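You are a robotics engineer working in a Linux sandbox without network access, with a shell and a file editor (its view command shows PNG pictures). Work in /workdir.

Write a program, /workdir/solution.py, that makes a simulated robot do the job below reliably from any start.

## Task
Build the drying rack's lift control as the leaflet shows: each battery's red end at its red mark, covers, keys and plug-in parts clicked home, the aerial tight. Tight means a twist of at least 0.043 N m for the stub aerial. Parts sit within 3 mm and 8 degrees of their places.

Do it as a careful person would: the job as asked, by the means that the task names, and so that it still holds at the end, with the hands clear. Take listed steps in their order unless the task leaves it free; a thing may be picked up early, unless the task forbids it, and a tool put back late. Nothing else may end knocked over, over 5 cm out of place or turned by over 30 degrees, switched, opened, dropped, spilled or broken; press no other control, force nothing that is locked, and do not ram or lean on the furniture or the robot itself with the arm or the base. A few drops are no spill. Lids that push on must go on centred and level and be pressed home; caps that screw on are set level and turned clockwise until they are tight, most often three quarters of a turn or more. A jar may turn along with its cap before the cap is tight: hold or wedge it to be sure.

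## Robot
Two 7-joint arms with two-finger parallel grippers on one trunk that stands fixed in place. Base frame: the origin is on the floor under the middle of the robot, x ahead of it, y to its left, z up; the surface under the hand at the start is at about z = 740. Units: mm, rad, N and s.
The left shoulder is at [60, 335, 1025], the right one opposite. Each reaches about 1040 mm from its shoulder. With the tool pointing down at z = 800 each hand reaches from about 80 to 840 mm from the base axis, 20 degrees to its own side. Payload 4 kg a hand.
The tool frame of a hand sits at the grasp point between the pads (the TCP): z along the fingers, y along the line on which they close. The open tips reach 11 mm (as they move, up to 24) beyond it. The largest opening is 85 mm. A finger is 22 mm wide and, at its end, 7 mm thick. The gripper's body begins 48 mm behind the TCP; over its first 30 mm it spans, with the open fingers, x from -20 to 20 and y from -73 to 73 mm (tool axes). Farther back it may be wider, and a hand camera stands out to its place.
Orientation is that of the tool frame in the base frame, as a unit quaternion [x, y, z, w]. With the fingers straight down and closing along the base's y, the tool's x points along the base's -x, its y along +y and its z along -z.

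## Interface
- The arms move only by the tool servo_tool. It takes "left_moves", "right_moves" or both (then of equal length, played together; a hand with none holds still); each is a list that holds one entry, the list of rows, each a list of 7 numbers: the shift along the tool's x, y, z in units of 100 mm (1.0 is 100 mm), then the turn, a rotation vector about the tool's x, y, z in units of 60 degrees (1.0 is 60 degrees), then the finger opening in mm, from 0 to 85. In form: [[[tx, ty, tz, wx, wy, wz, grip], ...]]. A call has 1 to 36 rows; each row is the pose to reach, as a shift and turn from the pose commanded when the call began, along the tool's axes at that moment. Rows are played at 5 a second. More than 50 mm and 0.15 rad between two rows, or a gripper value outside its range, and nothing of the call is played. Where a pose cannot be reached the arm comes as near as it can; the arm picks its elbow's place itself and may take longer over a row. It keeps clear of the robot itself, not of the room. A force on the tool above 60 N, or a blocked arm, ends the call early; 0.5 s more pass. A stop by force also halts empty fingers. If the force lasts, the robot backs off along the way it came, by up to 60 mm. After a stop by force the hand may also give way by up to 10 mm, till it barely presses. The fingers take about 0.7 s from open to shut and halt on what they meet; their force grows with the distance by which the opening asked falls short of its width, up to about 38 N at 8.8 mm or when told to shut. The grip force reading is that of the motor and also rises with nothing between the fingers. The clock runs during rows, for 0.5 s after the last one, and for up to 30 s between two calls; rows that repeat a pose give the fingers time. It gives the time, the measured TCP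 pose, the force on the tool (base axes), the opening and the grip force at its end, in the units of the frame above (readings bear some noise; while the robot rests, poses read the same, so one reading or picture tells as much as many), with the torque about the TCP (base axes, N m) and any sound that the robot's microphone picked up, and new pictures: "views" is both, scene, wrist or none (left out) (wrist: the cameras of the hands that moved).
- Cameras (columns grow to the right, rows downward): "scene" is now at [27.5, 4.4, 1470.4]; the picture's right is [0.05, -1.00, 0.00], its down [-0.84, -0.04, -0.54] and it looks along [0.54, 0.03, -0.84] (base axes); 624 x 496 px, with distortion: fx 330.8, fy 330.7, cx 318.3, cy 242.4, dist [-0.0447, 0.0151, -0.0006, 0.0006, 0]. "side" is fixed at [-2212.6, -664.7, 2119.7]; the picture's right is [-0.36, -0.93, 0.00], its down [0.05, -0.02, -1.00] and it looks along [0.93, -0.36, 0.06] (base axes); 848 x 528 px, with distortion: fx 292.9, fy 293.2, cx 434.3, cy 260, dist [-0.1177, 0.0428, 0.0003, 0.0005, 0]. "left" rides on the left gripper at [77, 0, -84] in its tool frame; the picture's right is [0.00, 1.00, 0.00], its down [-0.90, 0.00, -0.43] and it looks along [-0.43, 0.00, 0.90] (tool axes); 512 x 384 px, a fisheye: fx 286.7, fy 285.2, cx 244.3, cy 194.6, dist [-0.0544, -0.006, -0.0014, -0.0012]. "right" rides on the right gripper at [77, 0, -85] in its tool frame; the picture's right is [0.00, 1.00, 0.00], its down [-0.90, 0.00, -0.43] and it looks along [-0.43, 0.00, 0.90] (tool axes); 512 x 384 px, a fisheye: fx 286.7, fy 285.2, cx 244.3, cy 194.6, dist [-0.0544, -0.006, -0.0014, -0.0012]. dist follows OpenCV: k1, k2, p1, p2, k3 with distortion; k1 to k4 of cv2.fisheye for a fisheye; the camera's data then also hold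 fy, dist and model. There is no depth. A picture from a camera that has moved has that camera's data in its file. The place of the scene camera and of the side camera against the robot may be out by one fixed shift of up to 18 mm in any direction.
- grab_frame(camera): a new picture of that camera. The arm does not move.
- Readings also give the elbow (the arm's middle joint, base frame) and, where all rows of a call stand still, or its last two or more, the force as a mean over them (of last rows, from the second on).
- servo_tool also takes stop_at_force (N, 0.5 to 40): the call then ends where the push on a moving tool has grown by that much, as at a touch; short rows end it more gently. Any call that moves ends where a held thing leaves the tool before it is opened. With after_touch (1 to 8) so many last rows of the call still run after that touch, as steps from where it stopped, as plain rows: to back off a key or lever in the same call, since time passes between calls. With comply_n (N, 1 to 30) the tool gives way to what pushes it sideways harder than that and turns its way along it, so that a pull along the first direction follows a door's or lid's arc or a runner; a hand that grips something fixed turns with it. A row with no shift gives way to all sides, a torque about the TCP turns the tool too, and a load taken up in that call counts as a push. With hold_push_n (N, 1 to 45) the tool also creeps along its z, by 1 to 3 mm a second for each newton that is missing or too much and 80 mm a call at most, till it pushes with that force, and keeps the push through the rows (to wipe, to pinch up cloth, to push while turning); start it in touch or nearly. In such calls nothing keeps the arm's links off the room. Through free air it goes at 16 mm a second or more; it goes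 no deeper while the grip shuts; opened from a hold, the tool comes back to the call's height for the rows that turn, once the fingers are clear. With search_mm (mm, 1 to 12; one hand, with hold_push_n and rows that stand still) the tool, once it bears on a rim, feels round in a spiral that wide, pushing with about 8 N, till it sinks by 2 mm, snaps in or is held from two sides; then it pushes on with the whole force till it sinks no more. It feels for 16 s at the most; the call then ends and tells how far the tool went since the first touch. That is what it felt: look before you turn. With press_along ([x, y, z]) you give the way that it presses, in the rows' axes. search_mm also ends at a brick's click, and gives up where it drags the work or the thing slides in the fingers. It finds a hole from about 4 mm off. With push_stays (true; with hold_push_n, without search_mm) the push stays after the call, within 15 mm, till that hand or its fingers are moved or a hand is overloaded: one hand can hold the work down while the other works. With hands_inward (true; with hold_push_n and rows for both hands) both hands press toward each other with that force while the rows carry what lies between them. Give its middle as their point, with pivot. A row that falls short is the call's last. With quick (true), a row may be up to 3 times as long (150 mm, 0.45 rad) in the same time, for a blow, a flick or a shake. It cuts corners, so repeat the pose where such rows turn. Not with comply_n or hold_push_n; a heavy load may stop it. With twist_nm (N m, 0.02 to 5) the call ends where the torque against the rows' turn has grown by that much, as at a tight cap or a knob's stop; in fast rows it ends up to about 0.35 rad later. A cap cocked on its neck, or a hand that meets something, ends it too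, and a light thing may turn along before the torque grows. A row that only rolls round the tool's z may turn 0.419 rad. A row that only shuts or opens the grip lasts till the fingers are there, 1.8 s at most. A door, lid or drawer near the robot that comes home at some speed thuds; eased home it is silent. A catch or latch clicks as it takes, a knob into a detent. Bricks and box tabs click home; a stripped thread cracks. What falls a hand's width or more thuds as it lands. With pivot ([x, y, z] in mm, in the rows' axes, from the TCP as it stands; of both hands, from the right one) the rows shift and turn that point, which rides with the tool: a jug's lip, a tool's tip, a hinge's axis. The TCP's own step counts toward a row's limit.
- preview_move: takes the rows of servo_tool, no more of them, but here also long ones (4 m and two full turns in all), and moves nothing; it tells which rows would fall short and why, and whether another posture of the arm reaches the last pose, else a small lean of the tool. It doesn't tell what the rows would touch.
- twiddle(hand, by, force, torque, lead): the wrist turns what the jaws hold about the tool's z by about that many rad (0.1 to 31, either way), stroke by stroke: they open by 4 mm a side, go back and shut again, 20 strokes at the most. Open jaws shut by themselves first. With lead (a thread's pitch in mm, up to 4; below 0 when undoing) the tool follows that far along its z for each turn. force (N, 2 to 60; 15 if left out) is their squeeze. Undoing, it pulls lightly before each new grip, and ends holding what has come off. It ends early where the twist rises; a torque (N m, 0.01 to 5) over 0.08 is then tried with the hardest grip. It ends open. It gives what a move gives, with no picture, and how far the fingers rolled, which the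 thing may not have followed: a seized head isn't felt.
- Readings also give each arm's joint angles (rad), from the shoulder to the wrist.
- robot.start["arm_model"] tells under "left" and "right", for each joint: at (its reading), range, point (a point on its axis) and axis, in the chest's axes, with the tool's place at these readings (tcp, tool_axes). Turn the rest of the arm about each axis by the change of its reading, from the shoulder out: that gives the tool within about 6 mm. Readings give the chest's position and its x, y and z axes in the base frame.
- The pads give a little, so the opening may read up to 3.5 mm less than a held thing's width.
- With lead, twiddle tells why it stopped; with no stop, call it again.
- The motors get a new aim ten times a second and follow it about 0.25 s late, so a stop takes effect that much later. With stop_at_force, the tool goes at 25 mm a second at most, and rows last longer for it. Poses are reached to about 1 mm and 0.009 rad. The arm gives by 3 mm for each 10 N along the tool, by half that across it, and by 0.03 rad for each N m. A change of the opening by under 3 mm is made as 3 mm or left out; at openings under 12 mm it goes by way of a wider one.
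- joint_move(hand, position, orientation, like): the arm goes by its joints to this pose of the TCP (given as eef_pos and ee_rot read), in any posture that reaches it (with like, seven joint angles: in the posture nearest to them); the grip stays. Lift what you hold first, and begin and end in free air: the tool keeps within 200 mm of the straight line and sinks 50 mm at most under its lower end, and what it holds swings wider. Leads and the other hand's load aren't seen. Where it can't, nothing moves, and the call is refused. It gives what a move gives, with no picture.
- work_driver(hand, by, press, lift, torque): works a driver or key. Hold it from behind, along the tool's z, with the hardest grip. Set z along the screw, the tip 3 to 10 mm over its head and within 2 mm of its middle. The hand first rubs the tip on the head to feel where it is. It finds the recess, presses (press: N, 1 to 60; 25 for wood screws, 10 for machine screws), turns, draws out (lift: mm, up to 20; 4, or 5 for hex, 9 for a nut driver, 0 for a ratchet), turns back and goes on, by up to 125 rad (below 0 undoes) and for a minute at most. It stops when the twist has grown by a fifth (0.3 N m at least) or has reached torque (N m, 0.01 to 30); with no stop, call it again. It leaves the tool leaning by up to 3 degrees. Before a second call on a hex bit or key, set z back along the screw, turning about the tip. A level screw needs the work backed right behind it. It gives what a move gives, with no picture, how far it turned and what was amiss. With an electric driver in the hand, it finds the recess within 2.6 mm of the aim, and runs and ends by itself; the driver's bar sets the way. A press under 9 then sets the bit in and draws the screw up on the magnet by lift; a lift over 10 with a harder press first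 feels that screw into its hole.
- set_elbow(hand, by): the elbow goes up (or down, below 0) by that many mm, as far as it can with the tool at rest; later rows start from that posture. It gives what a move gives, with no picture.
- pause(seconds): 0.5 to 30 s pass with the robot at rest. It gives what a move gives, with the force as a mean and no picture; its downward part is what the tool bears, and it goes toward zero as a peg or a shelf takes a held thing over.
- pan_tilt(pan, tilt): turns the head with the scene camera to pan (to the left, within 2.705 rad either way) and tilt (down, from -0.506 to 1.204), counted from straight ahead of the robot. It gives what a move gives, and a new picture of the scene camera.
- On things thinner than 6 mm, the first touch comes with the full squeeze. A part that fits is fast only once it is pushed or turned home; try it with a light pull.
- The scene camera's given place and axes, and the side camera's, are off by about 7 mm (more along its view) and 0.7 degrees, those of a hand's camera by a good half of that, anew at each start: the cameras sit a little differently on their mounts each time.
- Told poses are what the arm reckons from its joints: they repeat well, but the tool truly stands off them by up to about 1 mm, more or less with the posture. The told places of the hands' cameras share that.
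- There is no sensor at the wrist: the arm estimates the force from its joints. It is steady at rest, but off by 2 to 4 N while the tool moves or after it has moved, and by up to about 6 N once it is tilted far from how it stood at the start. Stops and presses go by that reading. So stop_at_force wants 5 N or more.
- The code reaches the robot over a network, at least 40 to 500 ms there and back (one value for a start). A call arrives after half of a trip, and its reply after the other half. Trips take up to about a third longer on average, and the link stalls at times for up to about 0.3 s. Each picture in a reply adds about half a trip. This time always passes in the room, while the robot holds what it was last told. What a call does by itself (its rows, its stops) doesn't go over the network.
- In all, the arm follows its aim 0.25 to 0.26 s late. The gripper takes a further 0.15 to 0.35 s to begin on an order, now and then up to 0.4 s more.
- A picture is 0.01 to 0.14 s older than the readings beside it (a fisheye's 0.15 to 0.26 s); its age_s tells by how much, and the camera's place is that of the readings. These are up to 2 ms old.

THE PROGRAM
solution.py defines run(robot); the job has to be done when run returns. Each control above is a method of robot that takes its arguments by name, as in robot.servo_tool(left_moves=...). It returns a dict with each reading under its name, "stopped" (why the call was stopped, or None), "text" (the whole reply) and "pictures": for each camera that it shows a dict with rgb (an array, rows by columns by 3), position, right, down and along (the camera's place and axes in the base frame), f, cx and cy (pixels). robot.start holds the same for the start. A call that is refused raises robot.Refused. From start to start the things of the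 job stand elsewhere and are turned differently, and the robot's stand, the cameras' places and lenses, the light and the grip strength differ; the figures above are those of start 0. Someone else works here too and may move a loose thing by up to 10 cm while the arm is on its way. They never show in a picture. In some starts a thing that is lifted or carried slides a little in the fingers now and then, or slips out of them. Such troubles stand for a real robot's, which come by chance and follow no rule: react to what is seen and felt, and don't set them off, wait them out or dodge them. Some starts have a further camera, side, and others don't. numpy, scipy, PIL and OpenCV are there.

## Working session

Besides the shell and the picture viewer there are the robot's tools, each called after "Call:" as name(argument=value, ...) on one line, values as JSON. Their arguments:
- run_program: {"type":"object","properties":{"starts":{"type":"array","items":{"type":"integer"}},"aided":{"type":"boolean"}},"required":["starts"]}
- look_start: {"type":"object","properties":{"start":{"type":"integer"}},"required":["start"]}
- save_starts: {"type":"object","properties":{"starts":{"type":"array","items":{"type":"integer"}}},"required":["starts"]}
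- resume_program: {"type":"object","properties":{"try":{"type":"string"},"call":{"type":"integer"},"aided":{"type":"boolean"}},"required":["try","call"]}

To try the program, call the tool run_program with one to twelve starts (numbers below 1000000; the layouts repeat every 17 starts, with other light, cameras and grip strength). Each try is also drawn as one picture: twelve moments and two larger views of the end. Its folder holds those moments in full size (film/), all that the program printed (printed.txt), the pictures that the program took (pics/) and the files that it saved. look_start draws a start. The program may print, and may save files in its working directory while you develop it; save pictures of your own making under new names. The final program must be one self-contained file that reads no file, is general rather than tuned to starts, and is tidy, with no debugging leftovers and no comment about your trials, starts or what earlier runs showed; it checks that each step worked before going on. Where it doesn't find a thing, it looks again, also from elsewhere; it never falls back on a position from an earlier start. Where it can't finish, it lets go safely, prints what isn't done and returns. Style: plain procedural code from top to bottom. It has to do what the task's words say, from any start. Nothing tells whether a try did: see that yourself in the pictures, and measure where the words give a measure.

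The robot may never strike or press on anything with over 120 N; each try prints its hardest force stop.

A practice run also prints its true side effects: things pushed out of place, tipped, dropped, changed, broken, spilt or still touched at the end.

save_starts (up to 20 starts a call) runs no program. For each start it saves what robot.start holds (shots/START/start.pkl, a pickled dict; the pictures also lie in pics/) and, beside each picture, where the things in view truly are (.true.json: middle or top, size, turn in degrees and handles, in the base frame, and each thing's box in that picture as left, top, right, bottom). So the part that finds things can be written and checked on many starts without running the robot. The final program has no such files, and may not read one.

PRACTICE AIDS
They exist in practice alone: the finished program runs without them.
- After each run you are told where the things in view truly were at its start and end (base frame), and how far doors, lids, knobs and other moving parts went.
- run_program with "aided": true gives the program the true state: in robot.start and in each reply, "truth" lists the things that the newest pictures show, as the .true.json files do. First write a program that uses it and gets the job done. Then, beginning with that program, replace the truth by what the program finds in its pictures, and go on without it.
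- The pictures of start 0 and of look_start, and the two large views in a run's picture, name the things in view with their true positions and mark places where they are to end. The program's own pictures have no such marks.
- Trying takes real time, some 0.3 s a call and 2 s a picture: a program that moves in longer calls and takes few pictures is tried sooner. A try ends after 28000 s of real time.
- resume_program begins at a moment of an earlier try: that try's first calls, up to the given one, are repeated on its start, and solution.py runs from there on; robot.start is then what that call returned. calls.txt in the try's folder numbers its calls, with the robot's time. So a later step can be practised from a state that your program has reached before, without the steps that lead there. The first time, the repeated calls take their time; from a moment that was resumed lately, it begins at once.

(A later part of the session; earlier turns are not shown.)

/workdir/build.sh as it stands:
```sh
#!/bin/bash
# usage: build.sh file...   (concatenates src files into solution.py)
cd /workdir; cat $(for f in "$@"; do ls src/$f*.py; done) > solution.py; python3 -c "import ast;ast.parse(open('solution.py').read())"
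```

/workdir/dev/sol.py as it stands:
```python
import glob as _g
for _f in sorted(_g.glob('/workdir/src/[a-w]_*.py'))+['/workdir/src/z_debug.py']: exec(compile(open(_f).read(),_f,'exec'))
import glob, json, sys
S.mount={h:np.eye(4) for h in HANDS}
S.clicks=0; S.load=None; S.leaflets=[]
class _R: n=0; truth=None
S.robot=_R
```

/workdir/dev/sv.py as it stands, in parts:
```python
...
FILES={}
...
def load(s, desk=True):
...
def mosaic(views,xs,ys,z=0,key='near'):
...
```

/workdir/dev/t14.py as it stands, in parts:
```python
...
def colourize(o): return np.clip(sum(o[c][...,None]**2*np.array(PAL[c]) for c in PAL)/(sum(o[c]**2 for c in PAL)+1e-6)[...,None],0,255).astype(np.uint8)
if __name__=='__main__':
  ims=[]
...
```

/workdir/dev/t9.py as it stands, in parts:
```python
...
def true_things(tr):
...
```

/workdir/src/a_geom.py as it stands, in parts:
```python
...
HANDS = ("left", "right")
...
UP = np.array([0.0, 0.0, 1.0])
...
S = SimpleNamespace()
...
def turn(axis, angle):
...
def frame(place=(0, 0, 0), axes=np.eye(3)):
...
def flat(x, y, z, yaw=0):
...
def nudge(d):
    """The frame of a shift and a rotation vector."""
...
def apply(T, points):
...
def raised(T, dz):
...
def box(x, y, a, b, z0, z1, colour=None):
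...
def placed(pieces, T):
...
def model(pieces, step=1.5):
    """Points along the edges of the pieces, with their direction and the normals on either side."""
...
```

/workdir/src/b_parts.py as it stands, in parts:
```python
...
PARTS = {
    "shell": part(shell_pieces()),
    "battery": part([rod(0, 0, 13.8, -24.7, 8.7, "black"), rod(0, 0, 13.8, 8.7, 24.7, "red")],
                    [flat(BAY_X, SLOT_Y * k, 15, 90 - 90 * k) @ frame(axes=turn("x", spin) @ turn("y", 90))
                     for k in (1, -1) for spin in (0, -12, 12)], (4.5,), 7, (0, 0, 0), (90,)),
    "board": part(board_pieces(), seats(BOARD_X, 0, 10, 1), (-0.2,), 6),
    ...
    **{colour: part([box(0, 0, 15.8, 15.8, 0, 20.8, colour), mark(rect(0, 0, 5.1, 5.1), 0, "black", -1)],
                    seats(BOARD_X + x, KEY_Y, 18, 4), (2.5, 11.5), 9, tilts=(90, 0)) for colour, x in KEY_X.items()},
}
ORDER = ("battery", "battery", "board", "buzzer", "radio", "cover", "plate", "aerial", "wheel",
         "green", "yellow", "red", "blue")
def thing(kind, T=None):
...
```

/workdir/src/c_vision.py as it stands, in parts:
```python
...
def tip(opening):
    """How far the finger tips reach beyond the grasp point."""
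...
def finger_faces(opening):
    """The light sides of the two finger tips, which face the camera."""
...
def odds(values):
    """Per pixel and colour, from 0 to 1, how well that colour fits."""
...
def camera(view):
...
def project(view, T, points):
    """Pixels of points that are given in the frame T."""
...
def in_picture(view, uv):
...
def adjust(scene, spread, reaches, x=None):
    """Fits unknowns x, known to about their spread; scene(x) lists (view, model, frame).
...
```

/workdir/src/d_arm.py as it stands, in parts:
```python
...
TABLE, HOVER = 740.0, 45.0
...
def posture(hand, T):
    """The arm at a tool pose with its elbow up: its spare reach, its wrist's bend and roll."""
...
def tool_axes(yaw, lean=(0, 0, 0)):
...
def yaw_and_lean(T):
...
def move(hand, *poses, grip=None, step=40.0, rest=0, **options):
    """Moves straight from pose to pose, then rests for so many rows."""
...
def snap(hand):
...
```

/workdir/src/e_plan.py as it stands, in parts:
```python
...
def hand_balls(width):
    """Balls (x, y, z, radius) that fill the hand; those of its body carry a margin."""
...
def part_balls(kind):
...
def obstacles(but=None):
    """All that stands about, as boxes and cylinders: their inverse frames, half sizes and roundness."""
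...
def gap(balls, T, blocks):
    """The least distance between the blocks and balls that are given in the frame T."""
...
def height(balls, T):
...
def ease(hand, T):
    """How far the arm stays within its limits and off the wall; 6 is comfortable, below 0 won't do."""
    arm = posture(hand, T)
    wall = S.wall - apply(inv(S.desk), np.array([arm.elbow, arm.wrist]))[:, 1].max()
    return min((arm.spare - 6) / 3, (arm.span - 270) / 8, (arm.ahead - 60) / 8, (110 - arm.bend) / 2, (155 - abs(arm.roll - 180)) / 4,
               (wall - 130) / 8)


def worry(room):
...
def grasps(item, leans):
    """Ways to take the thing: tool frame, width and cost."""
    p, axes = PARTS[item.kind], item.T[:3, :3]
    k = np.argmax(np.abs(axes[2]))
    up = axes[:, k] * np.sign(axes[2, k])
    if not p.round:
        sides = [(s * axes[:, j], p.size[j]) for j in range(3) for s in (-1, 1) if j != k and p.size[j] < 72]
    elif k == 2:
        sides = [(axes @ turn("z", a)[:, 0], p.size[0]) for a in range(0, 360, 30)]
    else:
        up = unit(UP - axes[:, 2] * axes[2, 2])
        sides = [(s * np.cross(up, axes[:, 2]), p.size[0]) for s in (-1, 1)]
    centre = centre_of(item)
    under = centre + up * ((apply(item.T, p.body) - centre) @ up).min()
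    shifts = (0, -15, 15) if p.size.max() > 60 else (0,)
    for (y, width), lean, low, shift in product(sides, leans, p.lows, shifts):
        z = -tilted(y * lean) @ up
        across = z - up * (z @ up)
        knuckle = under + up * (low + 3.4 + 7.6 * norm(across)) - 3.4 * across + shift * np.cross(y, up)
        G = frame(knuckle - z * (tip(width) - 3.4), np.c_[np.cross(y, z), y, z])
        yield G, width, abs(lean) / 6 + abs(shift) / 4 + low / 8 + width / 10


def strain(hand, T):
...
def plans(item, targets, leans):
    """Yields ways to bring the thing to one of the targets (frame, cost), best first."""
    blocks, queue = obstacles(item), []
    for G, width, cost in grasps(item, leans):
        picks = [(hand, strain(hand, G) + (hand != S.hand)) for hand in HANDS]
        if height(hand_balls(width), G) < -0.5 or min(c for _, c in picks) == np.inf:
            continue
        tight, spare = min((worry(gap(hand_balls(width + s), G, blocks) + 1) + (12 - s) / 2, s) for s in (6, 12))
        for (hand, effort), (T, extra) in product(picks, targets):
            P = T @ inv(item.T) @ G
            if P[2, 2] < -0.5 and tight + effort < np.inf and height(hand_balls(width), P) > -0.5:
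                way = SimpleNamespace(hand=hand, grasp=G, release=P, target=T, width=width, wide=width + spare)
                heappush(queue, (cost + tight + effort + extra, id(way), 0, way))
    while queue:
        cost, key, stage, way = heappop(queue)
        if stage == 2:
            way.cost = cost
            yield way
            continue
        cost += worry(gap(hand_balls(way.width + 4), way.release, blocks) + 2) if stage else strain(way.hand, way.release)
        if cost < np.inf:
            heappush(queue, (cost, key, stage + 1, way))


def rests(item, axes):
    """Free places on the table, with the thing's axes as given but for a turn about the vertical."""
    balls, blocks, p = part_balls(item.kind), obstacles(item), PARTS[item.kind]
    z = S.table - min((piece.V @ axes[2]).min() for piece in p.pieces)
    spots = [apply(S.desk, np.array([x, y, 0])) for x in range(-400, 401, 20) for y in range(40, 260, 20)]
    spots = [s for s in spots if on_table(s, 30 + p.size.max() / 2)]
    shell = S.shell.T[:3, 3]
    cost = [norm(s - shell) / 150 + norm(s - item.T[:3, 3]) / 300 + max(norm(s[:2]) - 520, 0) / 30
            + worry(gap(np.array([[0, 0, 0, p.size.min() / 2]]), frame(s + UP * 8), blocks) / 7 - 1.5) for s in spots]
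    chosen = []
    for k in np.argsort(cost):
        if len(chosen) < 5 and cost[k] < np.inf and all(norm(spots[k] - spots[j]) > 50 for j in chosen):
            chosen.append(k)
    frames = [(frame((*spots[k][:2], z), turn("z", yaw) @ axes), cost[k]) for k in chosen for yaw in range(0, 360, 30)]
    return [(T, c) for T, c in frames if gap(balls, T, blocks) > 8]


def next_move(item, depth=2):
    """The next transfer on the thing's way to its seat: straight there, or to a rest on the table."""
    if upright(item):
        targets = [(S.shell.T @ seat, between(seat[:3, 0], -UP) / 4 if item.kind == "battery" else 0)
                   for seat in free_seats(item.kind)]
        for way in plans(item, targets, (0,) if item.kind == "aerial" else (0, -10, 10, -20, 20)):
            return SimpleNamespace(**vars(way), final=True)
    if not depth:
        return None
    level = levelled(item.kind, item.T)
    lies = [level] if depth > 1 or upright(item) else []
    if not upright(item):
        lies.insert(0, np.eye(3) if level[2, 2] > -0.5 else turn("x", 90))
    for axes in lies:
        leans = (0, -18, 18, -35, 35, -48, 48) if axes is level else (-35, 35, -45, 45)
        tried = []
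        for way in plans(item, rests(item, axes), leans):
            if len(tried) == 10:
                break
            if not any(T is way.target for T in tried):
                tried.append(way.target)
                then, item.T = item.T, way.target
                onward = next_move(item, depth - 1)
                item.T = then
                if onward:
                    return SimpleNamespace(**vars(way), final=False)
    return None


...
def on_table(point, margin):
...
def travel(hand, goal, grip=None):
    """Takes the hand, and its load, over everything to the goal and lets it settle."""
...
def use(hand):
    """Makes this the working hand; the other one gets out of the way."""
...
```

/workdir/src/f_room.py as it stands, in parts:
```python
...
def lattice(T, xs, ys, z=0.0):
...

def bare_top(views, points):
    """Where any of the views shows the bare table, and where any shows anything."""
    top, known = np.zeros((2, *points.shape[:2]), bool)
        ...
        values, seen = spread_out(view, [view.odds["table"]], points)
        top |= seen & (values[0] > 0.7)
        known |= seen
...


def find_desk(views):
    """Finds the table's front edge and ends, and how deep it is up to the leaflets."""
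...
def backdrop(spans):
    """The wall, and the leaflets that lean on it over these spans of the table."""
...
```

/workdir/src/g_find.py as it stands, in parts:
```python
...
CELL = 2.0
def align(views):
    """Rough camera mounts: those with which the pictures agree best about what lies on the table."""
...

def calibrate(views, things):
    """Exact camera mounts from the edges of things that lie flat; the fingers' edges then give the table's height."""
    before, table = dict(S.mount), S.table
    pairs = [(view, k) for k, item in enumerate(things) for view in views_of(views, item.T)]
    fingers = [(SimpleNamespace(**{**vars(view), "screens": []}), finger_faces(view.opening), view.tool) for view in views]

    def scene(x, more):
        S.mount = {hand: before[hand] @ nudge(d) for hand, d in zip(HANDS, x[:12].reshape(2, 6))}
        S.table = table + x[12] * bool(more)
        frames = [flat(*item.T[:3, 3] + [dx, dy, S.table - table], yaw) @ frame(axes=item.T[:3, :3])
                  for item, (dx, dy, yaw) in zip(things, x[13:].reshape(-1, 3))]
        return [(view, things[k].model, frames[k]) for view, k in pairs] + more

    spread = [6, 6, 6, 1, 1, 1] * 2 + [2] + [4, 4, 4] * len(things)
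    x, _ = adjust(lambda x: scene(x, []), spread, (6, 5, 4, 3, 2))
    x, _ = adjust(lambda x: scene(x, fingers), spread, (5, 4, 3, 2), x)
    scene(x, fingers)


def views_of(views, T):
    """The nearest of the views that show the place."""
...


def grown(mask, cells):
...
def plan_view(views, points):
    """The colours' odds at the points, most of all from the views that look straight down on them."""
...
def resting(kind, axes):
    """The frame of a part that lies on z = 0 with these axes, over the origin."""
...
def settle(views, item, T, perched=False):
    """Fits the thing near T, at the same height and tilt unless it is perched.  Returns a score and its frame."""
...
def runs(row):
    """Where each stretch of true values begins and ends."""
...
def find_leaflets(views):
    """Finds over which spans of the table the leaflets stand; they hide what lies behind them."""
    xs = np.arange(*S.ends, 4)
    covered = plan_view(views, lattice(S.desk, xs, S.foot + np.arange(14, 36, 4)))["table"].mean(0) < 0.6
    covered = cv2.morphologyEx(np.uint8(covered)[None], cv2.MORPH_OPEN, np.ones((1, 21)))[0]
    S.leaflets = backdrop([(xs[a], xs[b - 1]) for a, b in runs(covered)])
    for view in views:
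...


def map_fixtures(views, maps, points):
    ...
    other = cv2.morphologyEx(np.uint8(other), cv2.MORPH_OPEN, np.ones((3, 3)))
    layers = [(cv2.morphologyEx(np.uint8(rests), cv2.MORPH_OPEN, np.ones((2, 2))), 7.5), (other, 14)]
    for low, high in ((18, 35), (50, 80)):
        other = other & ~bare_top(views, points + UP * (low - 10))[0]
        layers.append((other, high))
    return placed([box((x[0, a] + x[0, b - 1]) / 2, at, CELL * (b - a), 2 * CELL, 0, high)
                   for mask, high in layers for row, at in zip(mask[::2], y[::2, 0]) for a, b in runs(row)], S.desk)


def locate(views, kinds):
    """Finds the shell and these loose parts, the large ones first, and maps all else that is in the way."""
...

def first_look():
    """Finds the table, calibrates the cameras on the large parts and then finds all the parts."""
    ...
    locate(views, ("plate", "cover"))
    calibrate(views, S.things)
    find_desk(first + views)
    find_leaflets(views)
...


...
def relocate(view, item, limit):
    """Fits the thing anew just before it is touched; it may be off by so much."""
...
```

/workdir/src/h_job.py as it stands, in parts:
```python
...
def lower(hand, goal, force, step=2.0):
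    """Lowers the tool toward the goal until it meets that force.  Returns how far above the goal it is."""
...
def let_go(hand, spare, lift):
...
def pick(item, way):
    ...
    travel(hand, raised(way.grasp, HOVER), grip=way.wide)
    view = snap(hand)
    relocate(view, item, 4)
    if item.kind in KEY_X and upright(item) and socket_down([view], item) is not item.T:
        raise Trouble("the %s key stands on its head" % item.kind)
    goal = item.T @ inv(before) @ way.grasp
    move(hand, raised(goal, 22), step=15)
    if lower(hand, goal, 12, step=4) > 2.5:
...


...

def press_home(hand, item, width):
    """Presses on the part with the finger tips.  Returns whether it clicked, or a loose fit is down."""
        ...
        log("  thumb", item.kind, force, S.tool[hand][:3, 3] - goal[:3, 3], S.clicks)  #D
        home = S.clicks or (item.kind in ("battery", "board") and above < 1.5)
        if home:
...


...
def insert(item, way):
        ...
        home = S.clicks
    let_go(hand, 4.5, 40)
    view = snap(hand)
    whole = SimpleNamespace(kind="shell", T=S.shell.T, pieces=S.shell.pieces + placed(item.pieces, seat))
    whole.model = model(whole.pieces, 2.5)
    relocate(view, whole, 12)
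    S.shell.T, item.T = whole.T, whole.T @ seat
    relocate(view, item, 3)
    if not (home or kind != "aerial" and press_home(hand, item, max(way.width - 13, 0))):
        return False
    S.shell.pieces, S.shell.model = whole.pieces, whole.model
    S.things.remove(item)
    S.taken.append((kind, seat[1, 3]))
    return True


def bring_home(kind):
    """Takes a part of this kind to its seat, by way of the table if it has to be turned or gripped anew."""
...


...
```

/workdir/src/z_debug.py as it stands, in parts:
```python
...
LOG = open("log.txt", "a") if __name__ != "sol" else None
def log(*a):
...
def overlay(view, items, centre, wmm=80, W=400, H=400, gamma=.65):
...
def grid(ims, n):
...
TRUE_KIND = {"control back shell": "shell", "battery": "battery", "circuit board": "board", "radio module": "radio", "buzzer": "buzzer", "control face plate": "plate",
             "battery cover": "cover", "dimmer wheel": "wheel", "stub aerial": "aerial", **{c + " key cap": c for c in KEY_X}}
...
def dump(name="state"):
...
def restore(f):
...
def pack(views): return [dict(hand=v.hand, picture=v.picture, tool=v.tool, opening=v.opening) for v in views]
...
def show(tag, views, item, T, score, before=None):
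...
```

```bash
cd /workdir; python3 - <<'EOF'
def sub(f, a, b):
    s=open(f).read(); assert a in s,(f,a); open(f,'w').write(s.replace(a,b))
sub('src/g_find.py','''    xs = np.arange(*S.ends, 4)
    covered = plan_view(views, lattice(S.desk, xs, S.foot + np.arange(14, 36, 4)))["table"].mean(0) < 0.6
    covered = cv2.morphologyEx(np.uint8(covered)[None], cv2.MORPH_OPEN, np.ones((1, 21)))[0]
    S.leaflets = backdrop([(xs[a], xs[b - 1]) for a, b in runs(covered)])''','''    xs, sheet = np.arange(*S.ends, 2), S.desk @ frame((0, S.foot, 0), turn("x", 67))
    covered = plan_view(views, lattice(sheet, xs, np.arange(16, 48, 4)))["table"].mean(0) < 0.4
    covered = cv2.morphologyEx(np.uint8(covered)[None], cv2.MORPH_OPEN, np.ones((1, 61)))[0]
    S.leaflets = backdrop([(xs[a] - 2, xs[b - 1] + 2) for a, b in runs(covered)])''')
s=open('src/g_find.py').read()
a=s.index('def calibrate'); b=s.index('def views_of')
s=s[:a]+'''def calibrate(views, things):
    """Exact camera mounts from the edges of things that lie flat, and of the fingers."""
    before = dict(S.mount)
    pairs = [(view, k) for k, item in enumerate(things) for view in views_of(views, item.T)]
    fingers = [(SimpleNamespace(**{**vars(view), "screens": []}), finger_faces(view.opening), view.tool) for view in views]

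    def scene(x, more):
        S.mount = {hand: before[hand] @ nudge(d) for hand, d in zip(HANDS, x[:12].reshape(2, 6))}
        frames = [flat(*item.T[:2, 3] + [dx, dy], S.table, yaw) @ frame(axes=item.T[:3, :3])
                  for item, (dx, dy, yaw) in zip(things, x[12:].reshape(-1, 3))]
        return [(view, things[k].model, frames[k]) for view, k in pairs] + more

    spread = [6, 6, 6, 1, 1, 1] * 2 + [4, 4, 4] * len(things)
    x, _ = adjust(lambda x: scene(x, []), spread, (6, 5, 4, 3, 2))
    x, _ = adjust(lambda x: scene(x, fingers), spread, (5, 4, 3, 2), x)
    scene(x, fingers)


'''+s[b:]
open('src/g_find.py','w').write(s)
sub('src/g_find.py','''def first_look():''','''def feel_table():
    """Touches a bare spot of the table near the shell with the finger tips, for its exact height."""
    blocks, balls = obstacles(), hand_balls(0)
    ways = [(strain(hand, T) + worry(gap(balls, T, blocks) - 10) + cost + (hand != S.hand), hand, T)
            for spot, cost in bare_spots(S.shell, blocks, 12) for hand in HANDS
            for T in (frame(spot + UP * tip(0), tool_axes(yaw)) for yaw in range(0, 360, 45))]
    _, hand, T = min(ways, key=lambda way: way[0])
    use(hand)
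    travel(hand, raised(T, 14), grip=0)
    S.table += lower(hand, raised(T, -25), 10, step=1.5) - 25
    log("table", hand, S.table)  #D
    move(hand, raised(T, HOVER), step=12)


def first_look():''')
sub('src/g_find.py','''    calibrate(views, S.things)
''','''    if LOG: pickle.dump(dict(first=pack(first), views=pack(views), truths=[S.robot.start.get("truth") or []] + S.robot.truths, reply={k: v for k, v in S.reply.items() if k != "pictures"}), open("survey.pkl", "wb"))  #D
    feel_table()
    calibrate(views, S.things)
''')
s=open('src/e_plan.py').read()
a=s.index('def rests'); b=s.index('def next_move')
s=s[:a]+'''def bare_spots(item, blocks, radius):
    """A few free places on the table near the thing and the shell, each with its cost."""
    spots = [apply(S.desk, np.array([x, y, 0])) for x in np.arange(*S.ends, 20) for y in range(40, 260, 20)]
    spots = [s for s in spots if on_table(s, 40 + radius) and norm(s - S.shell.T[:3, 3]) < 450]
    cost = [norm(s - S.shell.T[:3, 3]) / 150 + norm(s - item.T[:3, 3]) / 300 + max(norm(s[:2]) - 520, 0) / 30
            + worry(gap(np.array([[0, 0, 0, radius]]), frame(s + UP * 8), blocks) / 7 - 1.5) for s in spots]
    chosen = []
    for k in np.argsort(cost):
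        if len(chosen) < 5 and cost[k] < np.inf and all(norm(spots[k] - spot) > 50 for spot, _ in chosen):
            chosen.append((spots[k], cost[k]))
    return chosen


def rests(item, axes):
    """Free places on the table, with the thing's axes as given but for a turn about the vertical."""
    balls, blocks = part_balls(item.kind), obstacles(item)
    frames = [(flat(*spot, yaw) @ resting(item.kind, axes), cost)
              for spot, cost in bare_spots(item, blocks, PARTS[item.kind].size.max() / 3) for yaw in range(0, 360, 30)]
    return [(T, cost) for T, cost in frames if gap(balls, T, blocks) > 8]


'''+s[b:]
open('src/e_plan.py','w').write(s)
sub('src/e_plan.py','''    wall = S.wall - apply(inv(S.desk), np.array([arm.elbow, arm.wrist]))[:, 1].max()
    return min((arm.spare - 6) / 3, (arm.span - 270) / 8, (arm.ahead - 60) / 8, (110 - arm.bend) / 2, (155 - abs(arm.roll - 180)) / 4,
               (wall - 130) / 8)''','''    wall = S.wall - apply(inv(S.desk), np.array([arm.elbow, arm.wrist]))[:, 1] - [130, 100]
    return min((arm.spare - 6) / 3, (arm.span - 270) / 8, (arm.ahead - 60) / 8, (110 - arm.bend) / 2,
               (155 - abs(arm.roll - 180)) / 4, wall.min() / 8)''')
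sub('src/e_plan.py','''        sides = [(s * np.cross(up, axes[:, 2]), p.size[0]) for s in (-1, 1)]
''','''        sides = [(s * np.cross(up, axes[:, 2]), p.size[0]) for s in (-1, 1)]
        sides += [(s * axes[:, 2], 50) for s in (-1, 1) if item.kind == "battery"]
''')
sub('src/e_plan.py','''    shifts = (0, -15, 15) if p.size.max() > 60 else (0,)
    for (y, width), lean, low, shift in product(sides, leans, p.lows, shifts):
''','''    for (y, width), lean, low, shift in product(sides, leans, p.lows, (0, -12, 12)):
        if shift and np.ptp(p.body @ axes.T @ np.cross(y, up)) < 45:
            continue
''')
sub('src/e_plan.py','if height(hand_balls(width), G) < -0.5 or','if height(hand_balls(width), G) < -1.5 or')
sub('src/e_plan.py','height(hand_balls(width), P) > -0.5:','height(hand_balls(width), P) > -1.5:')
s=open('src/h_job.py').read()
a=s.index('    let_go(hand, 4.5, 40)\n'); b=s.index('def bring_home')
s=s[:a]+'''    let_go(hand, 4.5, 40)
    if not home and kind != "aerial":
        follow(hand, item, seat)
        home = press_home(hand, item, max(way.width - 13, 0))
    item.T = S.shell.T @ seat
    if home:
        S.shell.pieces = S.shell.pieces + placed(item.pieces, seat)
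        S.shell.model = model(S.shell.pieces, 2.5)
        S.things.remove(item)
        S.taken.append((kind, seat[1, 3]))
    return home


'''+s[b:]
s=s.replace('''        view = snap(hand)
        view.screens += placed(item.pieces, S.shell.T @ seat)
        relocate(view, S.shell, 10)
        place = (S.shell.T @ seat)[:3, 3] + UP * reach
        start = frame(place, tool_axes(first))
''','''        follow(hand, item, seat)
        start = frame(item.T[:3, 3] + UP * reach, tool_axes(first))
''')
s=s.replace('''def press_home(''','''def follow(hand, item, seat):
    """Sees how the work has shifted the shell, and with it the part on its seat."""
    view = snap(hand)
    view.screens += placed(item.pieces, S.shell.T @ seat)
    score, T = settle([view], S.shell, S.shell.T)
    show("follow", [view], S.shell, T, score)  #D
    S.shell.T = T if score > 0.1 else S.shell.T
    item.T = S.shell.T @ seat


def press_home(''')
s=s.replace('''        home = S.clicks or (item.kind in ("battery", "board") and above < 1.5)''','''        home = S.clicks or (item.kind in ("battery", "board") and -3 < above < 1.5)''')
open('src/h_job.py','w').write(s)
EOF
./build.sh a_ b_ c_ d_ e_ f_ g_ h_ z_
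cd dev; export OMP_NUM_THREADS=1 OPENBLAS_NUM_THREADS=1; cat > t21.py <<'EOF'
from sv import *
for s in map(int,sys.argv[1:]):
    first,views,tr=load(s,False); restore('st%d.pkl'%s); D=inv(S.desk); old=S.leaflets; find_leaflets(views); S.fixtures=S.leaflets+S.fixtures[len(old):]; dump('st%d'%s)
    print(s,[np.round(np.sort(apply(D,p.V)[:,0])[[0,-1]]) for p in S.leaflets[1:]],sorted({(round(apply(D,np.array(t['centre']))[0]-210),round(apply(D,np.array(t['centre']))[0]+210)) for t in tr if 'leaflet' in t['name']}))
EOF
(python3 t21.py 0 18 19 3 21 5 23 24 25 > /tmp/a.txt 2>&1 &  python3 t21.py 26 27 28 12 30 31 32 33 > /tmp/b.txt 2>&1; wait); cat /tmp/a.txt /tmp/b.txt;  (python3 t18.py 18 19 3 21 24  > /tmp/a.txt 2>&1 &  python3 t18.py 28 12 30 32 > /tmp/b.txt 2>&1; wait); cat /tmp/a.txt /tmp/b.txt
```

```text
0 [array([165., 595.]), array([ 715., 1147.])] [(170, 590)]
18 [array([115., 543.]), array([ 667., 1095.])] [(120, 540)]
19 [array([130., 558.]), array([ 714., 1146.])] [(134, 554)]
3 [array([-234.,  194.]), array([240., 744.])] [(-230, 190)]
21 [array([302., 734.]), array([ 764., 1198.])] [(304, 724)]
5 [array([150., 578.]), array([ 712., 1144.])] [(155, 575)]
23 [array([161., 591.]), array([ 713., 1147.])] [(166, 586)]
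24 [array([165., 597.]), array([ 719., 1143.])] [(173, 593)]
25 [array([184., 610.]), array([ 768., 1206.])] [(187, 607)]
26 [array([117., 545.]), array([ 669., 1111.])] [(120, 540)]
27 [array([117., 545.]), array([ 665., 1093.])] [(120, 540)]
28 [array([215., 645.]), array([ 767., 1199.])] [(220, 640)]
12 [array([212., 642.]), array([ 766., 1204.])] [(220, 640)]
30 [array([114., 544.]), array([ 666., 1096.])] [(120, 540)]
31 [array([204., 630.]), array([ 714., 1148.])] [(206, 626)]
32 [array([230., 662.]), array([ 768., 1208.])] [(236, 656)]
33 [array([171., 601.]), array([ 715., 1147.])] [(176, 596)]
18 1 bat l5/0 | bat l10/0 | boa l9/0 | buz l2/0 | rad l8/20 | cov r9/0 | pla r7/0 | aer l5/9,l10/44,l3/0,sw180 | whe l2/0 | gre l12/35,l5/0 | yel r4/0,r12/35,r4/0 | red r3/0,r11/35,r6/0 | blu r7/18,r11/35,r4/0
19 2 bat l3/0 | bat l10/0 | boa r10/0 | buz r4/0 | rad r9/20 | cov r7/0 | pla r7/0 | aer r4/9,l14/44,r3/0,sw180 | whe r2/0 | gre r5/0,l15/35,r5/0 | yel r3/0,r15/45,r4/0 | red r21/35,l14/35,r7/0 | blu r4/0,r15/45,r4/0
3 3 bat l10/1 | bat l6/0 | boa l12/25 | buz r3/11 | rad l10/20 | cov r9/0 | pla r7/0 | aer r4/9,r13/44,l3/0,sw179 | whe l4/0 | gre r6/0,r12/35,l5/0 | yel r14/35,r5/0 | red r13/35,r6/0 | blu l7/18,l13/35,r5/0
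21 4 bat l15/21 | bat l14/2 | boa l9/5 | buz l3/0 | rad l9/0 | cov r12/20 | pla r7/0 | aer r4/9,r12/44,l3/0,sw180 | whe r3/0 | gre r4/0,r11/35,r5/0 | yel r18/35,r5/0 | red l11/35,l6/0 | blu r12/35,r4/0
24 7 bat l3/0 | bat l14/12 | boa l9/15 | buz l2/0 | rad l8/20 | cov l10/10 | pla r10/0 | aer r11/44,l3/0,sw180 | whe l2/0 | gre l3/0,l10/35,l4/0 | yel l13/35,l4/0 | red l11/35,l6/0 | blu r11/35,l5/0
28 11 bat r26/43,r2/0 | bat l11/0 | boa r10/16 | buz r2/0 | rad r8/20 | cov r7/0 | pla r7/0 | aer r15/44,r2/0,sw180 | whe r2/0 | gre l14/36,r5/0 | yel r6/18,l13/35,r5/0 | red r16/35,r6/0 | blu l28/35,r5/0
12 12 bat l3/0 | bat l21/20 | boa l13/7 | buz l5/15 | rad l10/0 | cov r12/20 | pla r10/20 | aer r11/44,l3/0,sw180 | whe r6/10 | gre r3/0,l11/35,l4/0 | yel r12/35,r7/10 | red l29/45,l6/0 | blu r5/0,r11/35,r7/10
30 13 bat l3/0 | bat l12/20 | boa l9/5 | buz l2/0 | rad l8/2 | cov l8/10 | pla l7/0 | aer r12/44,l3/0,sw180 | whe l3/0 | gre r5/0,r11/35,l5/0 | yel l3/0,l10/35,l4/0 | red r5/0,r10/35,l7/0 | blu NONE
32 15 bat l9/12 | bat l17/48,l11/10 | boa l9/1 | buz l2/0 | rad l9/20 | cov r10/10 | pla r8/0 | aer r4/9,r15/44,l3/0,sw180 | whe r7/10 | gre r4/0,r10/35,l5/0 | yel r5/0,r10/35,l5/0 | red r5/0,r10/35,l7/0 | blu l18/35,l4/0
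```

```bash
cd /workdir/dev; export OMP_NUM_THREADS=1 OPENBLAS_NUM_THREADS=1; cat > t22.py <<'EOF'
from sv import *
restore('st30.pkl'); item=[t for t in S.things if t.kind=='blue'][0]; D=inv(S.desk); B=obstacles(item); print(item.T[:3,3])
for G,w,c in grasps(item,(0,-18,18,-35,35,-48,48)):
    g=gap(hand_balls(w+6),G,B)
    if g>-8:
        h='right'; a=posture(h,raised(G,45)); print(w,'%.1f %.1f'%(g,height(hand_balls(w),G)),'%.1f'%min(ease(h,G),ease(h,raised(G,45))),D[:3,:3]@yaw_and_lean(G)[1],'spare %.0f roll %.0f'%(posture(h,G).spare,a.roll),apply(D,np.array([a.elbow,a.wrist]))[:,1])
EOF
python3 t22.py
```

```text
[843.72 -41.17 747.98]
15.8 3.2 2.5 -10.6 [17.97  1.08  0.  ] spare -22 roll 211 [-72.9  225.98]
15.8 5.5 11.5 -10.9 [17.97  1.08  0.  ] spare -23 roll 211 [-73.4  225.98]
15.8 -6.2 11.5 -41.2 [ 0. -0.  0.] spare -113 roll 28 [-62.03 328.96]
15.8 -5.5 2.5 -10.6 [17.97  1.08  0.  ] spare -22 roll 31 [-72.9  225.98]
15.8 2.6 11.5 -10.9 [17.97  1.08  0.  ] spare -23 roll 31 [-73.4  225.98]
20.8 -3.4 2.5 -40.9 [ 0. -0.  0.] spare -113 roll 118 [-61.54 328.96]
20.8 -0.0 11.5 -41.2 [ 0. -0.  0.] spare -113 roll 118 [-62.02 328.96]
20.8 -3.6 2.5 -26.3 [  1.09 -17.97   0.  ] spare -69 roll 112 [-44.11 322.75]
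20.8 -0.3 11.5 -26.6 [  1.09 -17.97   0.  ] spare -70 roll 112 [-44.59 322.75]
20.8 -4.3 2.5 -40.9 [ 0. -0.  0.] spare -113 roll 298 [-61.54 328.96]
20.8 -0.9 11.5 -41.2 [ 0. -0.  0.] spare -113 roll 298 [-62.02 328.96]
20.8 -3.0 2.5 -26.3 [  1.09 -17.97   0.  ] spare -69 roll 292 [-44.11 322.75]
20.8 0.4 11.5 -26.6 [  1.09 -17.97   0.  ] spare -70 roll 292 [-44.59 322.75]
```

```bash
cd /workdir/dev; export OMP_NUM_THREADS=1 OPENBLAS_NUM_THREADS=1; cat > t22.py <<'EOF'
from sv import *
restore('st30.pkl'); item=[t for t in S.things if t.kind=='blue'][0]; D=inv(S.desk); B=obstacles(item)
for G,w,c in grasps(item,(22,26,30,35,42,-22,-26,-30,-35,-42)):
    g=gap(hand_balls(w+6),G,B); e=[min(ease(h,G),ease(h,raised(G,45))) for h in HANDS]
    if max(e)>-8: print(w,'%.1f %.1f'%(g,height(hand_balls(w),G)),np.round(e,1),D[:3,:3]@yaw_and_lean(G)[1],'roll %.0f'%posture('right',G).roll)
d=pickle.load(open(FILES[30],'rb')); print({(t['name'],tuple(apply(D,np.array(t['centre'])).round().tolist()),tuple(t['size'])) for L in d['truths'] for t in L if t['name'] not in TRUE_KIND})
EOF
python3 t22.py; cd ..; python3 -c "
import cv2; im=cv2.imread('pics/m30.jpg')[40:460,480:920]; cv2.imwrite('pics/v.jpg',cv2.resize(im,None,fx=1.5,fy=1.5))"
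```

```text
15.8 -1.1 2.5 [-39.7  -4.1] [21.96  1.32  0.  ] roll 214
15.8 7.6 11.5 [-40.   -4.4] [21.96  1.32  0.  ] roll 213
15.8 -7.3 2.5 [-38.5   2.1] [25.95  1.57  0.  ] roll 219
15.8 1.7 11.5 [-38.8   1.8] [25.95  1.57  0.  ] roll 219
15.8 -13.4 2.5 [-37.5   8.1] [29.95  1.81  0.  ] roll 226
15.8 -4.5 11.5 [-37.8   7.9] [29.95  1.81  0.  ] roll 225
15.8 -21.5 2.5 [-36.6  15.2] [34.94  2.11  0.  ] roll 236
15.8 -12.7 11.5 [-36.7  15. ] [34.94  2.11  0.  ] roll 235
15.8 -27.5 2.5 [-35.9  19.8] [41.92  2.53  0.  ] roll 256
15.8 -23.4 11.5 [-35.8  20.1] [41.92  2.53  0.  ] roll 255
15.8 -9.4 2.5 [-39.7  -4.1] [21.96  1.32  0.  ] roll 34
15.8 -2.9 11.5 [-40.   -4.4] [21.96  1.32  0.  ] roll 33
15.8 -8.9 2.5 [-38.5   2.1] [25.95  1.57  0.  ] roll 39
15.8 -6.0 11.5 [-38.8   1.8] [25.95  1.57  0.  ] roll 39
15.8 -9.8 2.5 [-37.5   4.6] [29.95  1.81  0.  ] roll 46
15.8 -5.0 11.5 [-37.8   4.5] [29.95  1.81  0.  ] roll 45
15.8 -17.7 2.5 [-36.6   6.8] [34.94  2.11  0.  ] roll 56
15.8 -10.8 11.5 [-36.7   6.7] [34.94  2.11  0.  ] roll 55
15.8 -27.5 2.5 [-35.9  11.3] [41.92  2.53  0.  ] roll 76
15.8 -20.8 11.5 [-35.8  11.1] [41.92  2.53  0.  ] roll 75
20.8 -7.9 2.5 [ -2.3 -21. ] [  1.57 -25.95   0.  ] roll 107
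20.8 -5.5 11.5 [ -2.6 -21.2] [  1.57 -25.95   0.  ] roll 107
20.8 -13.3 2.5 [  2.2 -18.7] [  1.81 -29.95   0.  ] roll 105
20.8 -10.6 11.5 [  2.2 -18.9] [  1.81 -29.95   0.  ] roll 105
20.8 -19.1 2.5 [  2.4 -16.1] [  2.11 -34.94   0.  ] roll 102
20.8 -16.1 11.5 [  2.4 -16.3] [  2.11 -34.94   0.  ] roll 103
20.8 -24.9 2.5 [  2.7 -13.4] [  2.53 -41.92   0.  ] roll 98
20.8 -21.6 11.5 [  2.7 -13.4] [  2.53 -41.92   0.  ] roll 99
20.8 -7.9 2.5 [ -2.3 -21. ] [  1.57 -25.95   0.  ] roll 287
20.8 -5.5 11.5 [ -2.6 -21.2] [  1.57 -25.95   0.  ] roll 287
20.8 -13.3 2.5 [  0.2 -18.7] [  1.81 -29.95   0.  ] roll 285
20.8 -10.6 11.5 [  0.2 -18.9] [  1.81 -29.95   0.  ] roll 285
20.8 -19.1 2.5 [  1.9 -16.1] [  2.11 -34.94   0.  ] roll 282
20.8 -16.1 11.5 [  1.8 -16.3] [  2.11 -34.94   0.  ] roll 283
20.8 -24.9 2.5 [  2.7 -13.4] [  2.53 -41.92   0.  ] roll 278
20.8 -21.6 11.5 [  2.7 -13.4] [  2.53 -41.92   0.  ] roll 279
{('pinion shaft', (740.0, 241.0, 41.0), (22.0, 22.0, 83.0)), ('winch bridge', (880.0, 86.0, 4.0), (166.0, 34.0, 8.0)), ('thumb nut', (1015.0, 201.0, 7.0), (25.0, 25.0, 15.0)), ('guide roller', (745.0, 76.0, 13.0), (20.0, 20.0, 26.0)), ('spacer sleeve', (1015.0, 266.0, 23.0), (18.0, 18.0, 46.0)), ('cable drum', (655.0, 236.0, 17.0), (52.0, 52.0, 34.0)), ('battery rest', (130.0, 249.0, 3.0), (44.0, 80.0, 7.0)), ('large gear', (655.0, 132.0, 4.0), (53.0, 53.0, 9.0)), ('control leaflet', (330.0, 380.0, 147.0), (420.0, 126.0, 293.0)), ('board rest', (140.0, 146.0, 4.0), (78.0, 60.0, 8.0)), ('winch plate', (880.0, 216.0, 39.0), (170.0, 90.0, 78.0)), ('brake disc', (1020.0, 131.0, 5.0), (36.0, 36.0, 10.0)), ('thumb nut', (1073.0, 201.0, 7.0), (25.0, 25.0, 15.0)), ('thrust bush', (740.0, 151.0, 4.0), (30.0, 30.0, 8.0))}
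```

View /workdir/pics/v.jpg

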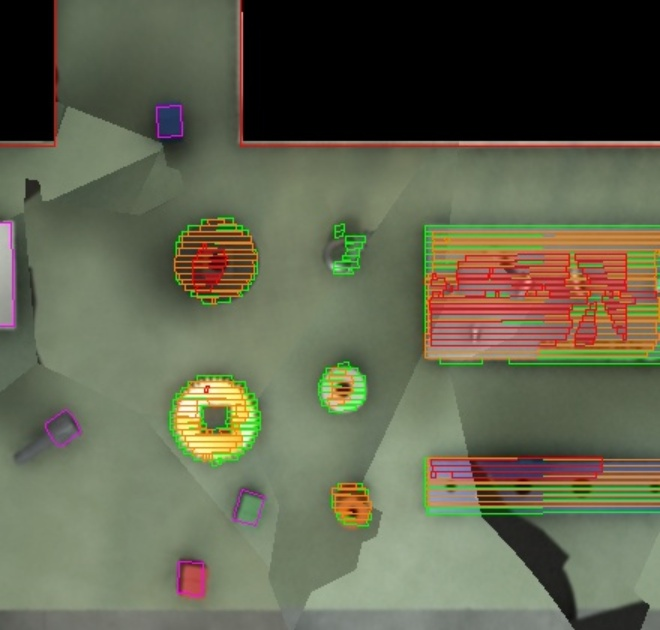

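```bash
cd /workdir; python3 - <<'EOF'
def sub(f, a, b):
    s=open(f).read(); assert a in s,(f,a); open(f,'w').write(s.replace(a,b))
sub('src/g_find.py','''    layers = [(cv2.morphologyEx(np.uint8(rests), cv2.MORPH_OPEN, np.ones((2, 2))), 7.5), (other, 14)]
    for low, high in ((18, 35), (50, 80)):
        other = other & ~bare_top(views, points + UP * (low - 10))[0]
        layers.append((other, high))
    return placed([box((x[0, a] + x[0, b - 1]) / 2, at, CELL * (b - a), 2 * CELL, 0, high)
                   for mask, high in layers for row, at in zip(mask[::2], y[::2, 0]) for a, b in runs(row)], S.desk)''','''    heights = 7.5 * cv2.morphologyEx(np.uint8(rests), cv2.MORPH_OPEN, np.ones((2, 2)))
    other = grown(other, 1)
    for high in (14, 26, 38, 50, 62, 90):
        heights[other] = high
        other &= ~bare_top(views, points + UP * (high - 10), 3)[0]
    return placed([box((x[0, a] + x[0, b - 1]) / 2, at, CELL * (b - a), 2 * CELL, 0, high)
                   for row, at in zip(heights[::2], y[::2, 0]) for high in set(row) - {0} for a, b in runs(row == high)], S.desk)''')
sub('src/f_room.py','''def bare_top(views, points):
    """Where any of the views shows the bare table, and where any shows anything."""''','''def bare_top(views, points, cells=1):
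    """Where any of the views shows the bare table, so many cells wide, and where any shows anything."""''')
sub('src/f_room.py','top |= seen & (values[0] > 0.7)','top |= cv2.erode(np.uint8(seen & (values[0] > 0.7)), np.ones((cells, cells))) > 0')
sub('src/b_parts.py','(2.5, 11.5), 9','(2.5, 7, 11.5), 9')
sub('src/e_plan.py','''        if shift and np.ptp(p.body @ axes.T @ np.cross(y, up)) < 45:
            continue
''','''        long, high = np.ptp(p.body @ axes.T @ np.c_[np.cross(y, up), up], axis=0)
        if (shift and long < 45) or low > max(high - 8.5, p.lows[0]):
            continue
''')
sub('src/e_plan.py','leans = (0, -18, 18, -35, 35, -48, 48) if','leans = (0, -14, 14, -27, 27, -37, 37, -48, 48) if')
EOF
cd dev; export OMP_NUM_THREADS=1 OPENBLAS_NUM_THREADS=1; cat > t15.py <<'EOF'
from t9 import true_things
from t14 import *
import sol
sol.log=lambda *a:0
def middle(it):
    p=PARTS[it.kind]; return apply(it.T,(p.low+p.high)/2)
def picture(views):
    xs,ys=S.ends[0]+np.arange(-20,900,1.),np.arange(450,-20,-1.); im=mosaic(views,xs,ys,8)
    def px(V): q=apply(inv(S.desk),V); return np.int32(np.c_[q[:,0]-xs[0],ys[0]-q[:,1]])
    for p in S.fixtures[1:]:
        h=p.V[:,2].max()-S.table; V=p.V[:4]
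        cv2.polylines(im,[cv2.convexHull(px(V))],True,(255,255,0) if h<9 else (0,255,0) if h<15 else (0,255,255) if h<39 else (0,128,255) if h<63 else (0,0,255))
    for t in S.things: cv2.polylines(im,[cv2.convexHull(px(placed(t.pieces,t.T)[0].V))],True,(255,0,255))
    return im
if __name__=='__main__':
  for s in map(int,sys.argv[1:]):
    first,views,tr=load(s); L=true_things(tr); t0=time.time(); align(views); S.shell=thing('shell')
    S.leaflets=S.fixtures; locate(views,('plate','cover')); calibrate(views,S.things); find_desk(first+views); find_leaflets(views); t1=time.time(); locate(views,ORDER)
    out=[]
    for it in S.things:
        e=min([norm(middle(it)-t.t['centre']) for t in L if t.kind==it.kind]+[99])
        if e>1.6: out.append('%s E%.1f'%(it.kind,e))
    B=[p for p in S.fixtures[len(S.leaflets):]]; H={}
    for t in tr:
        if t['name'] not in TRUE_KIND and 'leaflet' not in t['name'] and apply(inv(S.desk),np.array(t['centre']))[0]<S.ends[0]+800:
            H[t['name'][:6]]='%d/%d'%(max([p.V[:,2].max()-740 for p in B if norm(np.maximum(np.abs(apply(inv(p.middle),np.array(t['centre'])))-p.halves,0)[:2])<t['size'][0]/2]+[0]),t['size'][2])
    print(s,'%.0f %.0f'%(t1-t0,time.time()-t1),len(S.things),len(S.fixtures),' '.join(out),' '.join(k+' '+v for k,v in sorted(H.items())),flush=True)
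    im=picture(views); cv2.putText(im,str(s),(5,20),0,.7,(0,255,255),2); cv2.imwrite('/workdir/pics/m%d.jpg'%s,im)
    dump('/workdir/dev/st%d'%s)
EOF
(python3 t15.py 0 18 19 3 21 5 23 24 25 > /tmp/a.txt 2>&1 &  python3 t15.py 26 27 28 12 30 31 32 33 > /tmp/b.txt 2>&1; wait); cat /tmp/a.txt /tmp/b.txt; python3 t18.py 30
```

```text
0 9 14 14 848  batter 7/7 board  7/8 cable  90/34 guide  50/26 large  50/9 thrust 38/8
18 9 14 14 860  batter 7/7 board  7/8 cable  90/34 guide  50/26 large  50/9 pinion 26/83 thrust 38/8
19 11 16 14 845  batter 7/7 board  7/8 cable  90/34 guide  50/26 large  50/9 pinion 26/83 thrust 38/8
3 8 14 13 760 battery E1.7 batter 7/7 board  7/8 cable  62/34 guide  50/26 large  38/9 pinion 14/83 thrust 38/8
21 9 15 14 880  batter 7/7 board  7/8 cable  90/34 guide  50/26 large  62/9 thrust 38/8
5 10 16 14 816 battery E1.8 batter 7/7 board  7/8 cable  90/34 guide  50/26 large  50/9 pinion 26/83 thrust 38/8
23 9 15 14 958  batter 7/7 board  7/8 cable  90/34 guide  50/26 large  50/9 thrust 38/8
24 9 13 14 927 aerial E3.1 batter 7/7 board  7/8 cable  90/34 guide  50/26 large  50/9 thrust 38/8
25 8 14 13 867  batter 7/7 board  7/8 cable  90/34 guide  62/26 large  50/9 pinion 26/83 thrust 38/8
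26 8 14 14 799  batter 7/7 board  7/8 cable  90/34 guide  50/26 large  50/9 pinion 26/83 thrust 38/8
27 9 13 14 882  batter 7/7 board  7/8 cable  90/34 guide  50/26 large  50/9 pinion 26/83 thrust 38/8
28 9 16 14 832 battery E9.5 green E1.7 batter 7/7 board  7/8 cable  90/34 large  50/9 pinion 90/83 thrust 50/8
12 9 16 14 739  batter 7/7 board  7/8 cable  90/34 guide  62/26 large  90/9 pinion 26/83 thrust 38/8
30 9 15 14 937 radio E2.8 batter 7/7 board  7/8 cable  90/34 guide  50/26 large  50/9 pinion 26/83 thrust 38/8
31 9 16 13 910  batter 7/7 board  7/8 cable  90/34 guide  50/26 large  62/9 thrust 38/8
32 8 15 14 837  batter 7/7 board  7/8 cable  90/34 guide  62/26 large  50/9 pinion 26/83 thrust 38/8
33 9 14 14 879 battery E1.7 batter 7/7 board  7/8 cable  90/34 guide  50/26 large  50/9 thrust 38/8
30 13 bat l3/0 | bat l12/20 | boa l9/5 | buz l2/0 | rad l8/1 | cov l8/10 | pla l7/0 | aer r12/44,l3/0,sw180 | whe l3/0 | gre r5/0,r11/35,l5/0 | yel l3/0,l10/35,l5/0 | red r5/0,r10/35,l7/0 | blu NONE
```

```bash
cd /workdir/dev; export OMP_NUM_THREADS=1 OPENBLAS_NUM_THREADS=1; cat > t23.py <<'EOF'
from sv import *
first,views,tr=load(30,False); restore('st30.pkl'); c=np.array([t for t in tr if 'pinion' in t['name']][0]['centre']); ims=[]; od=[]
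for v in views:
    uv=project(v,np.eye(4),c)
    if in_picture(v,uv) and norm(camera(v)[:3,3]-c)<400:
        ims.append(overlay(v,[],c,260,300,300)); w=SimpleNamespace(**vars(v)); w.picture={**v.picture,'rgb':np.uint8(np.dstack([v.odds['table']]*3)*255)}; od.append(overlay(w,[],c,260,300,300,1))
print(len(ims)); cv2.imwrite('../pics/v.jpg',grid(ims[:4]+od[:4],min(4,len(ims))))
EOF
python3 t23.py
```

```text
7
```

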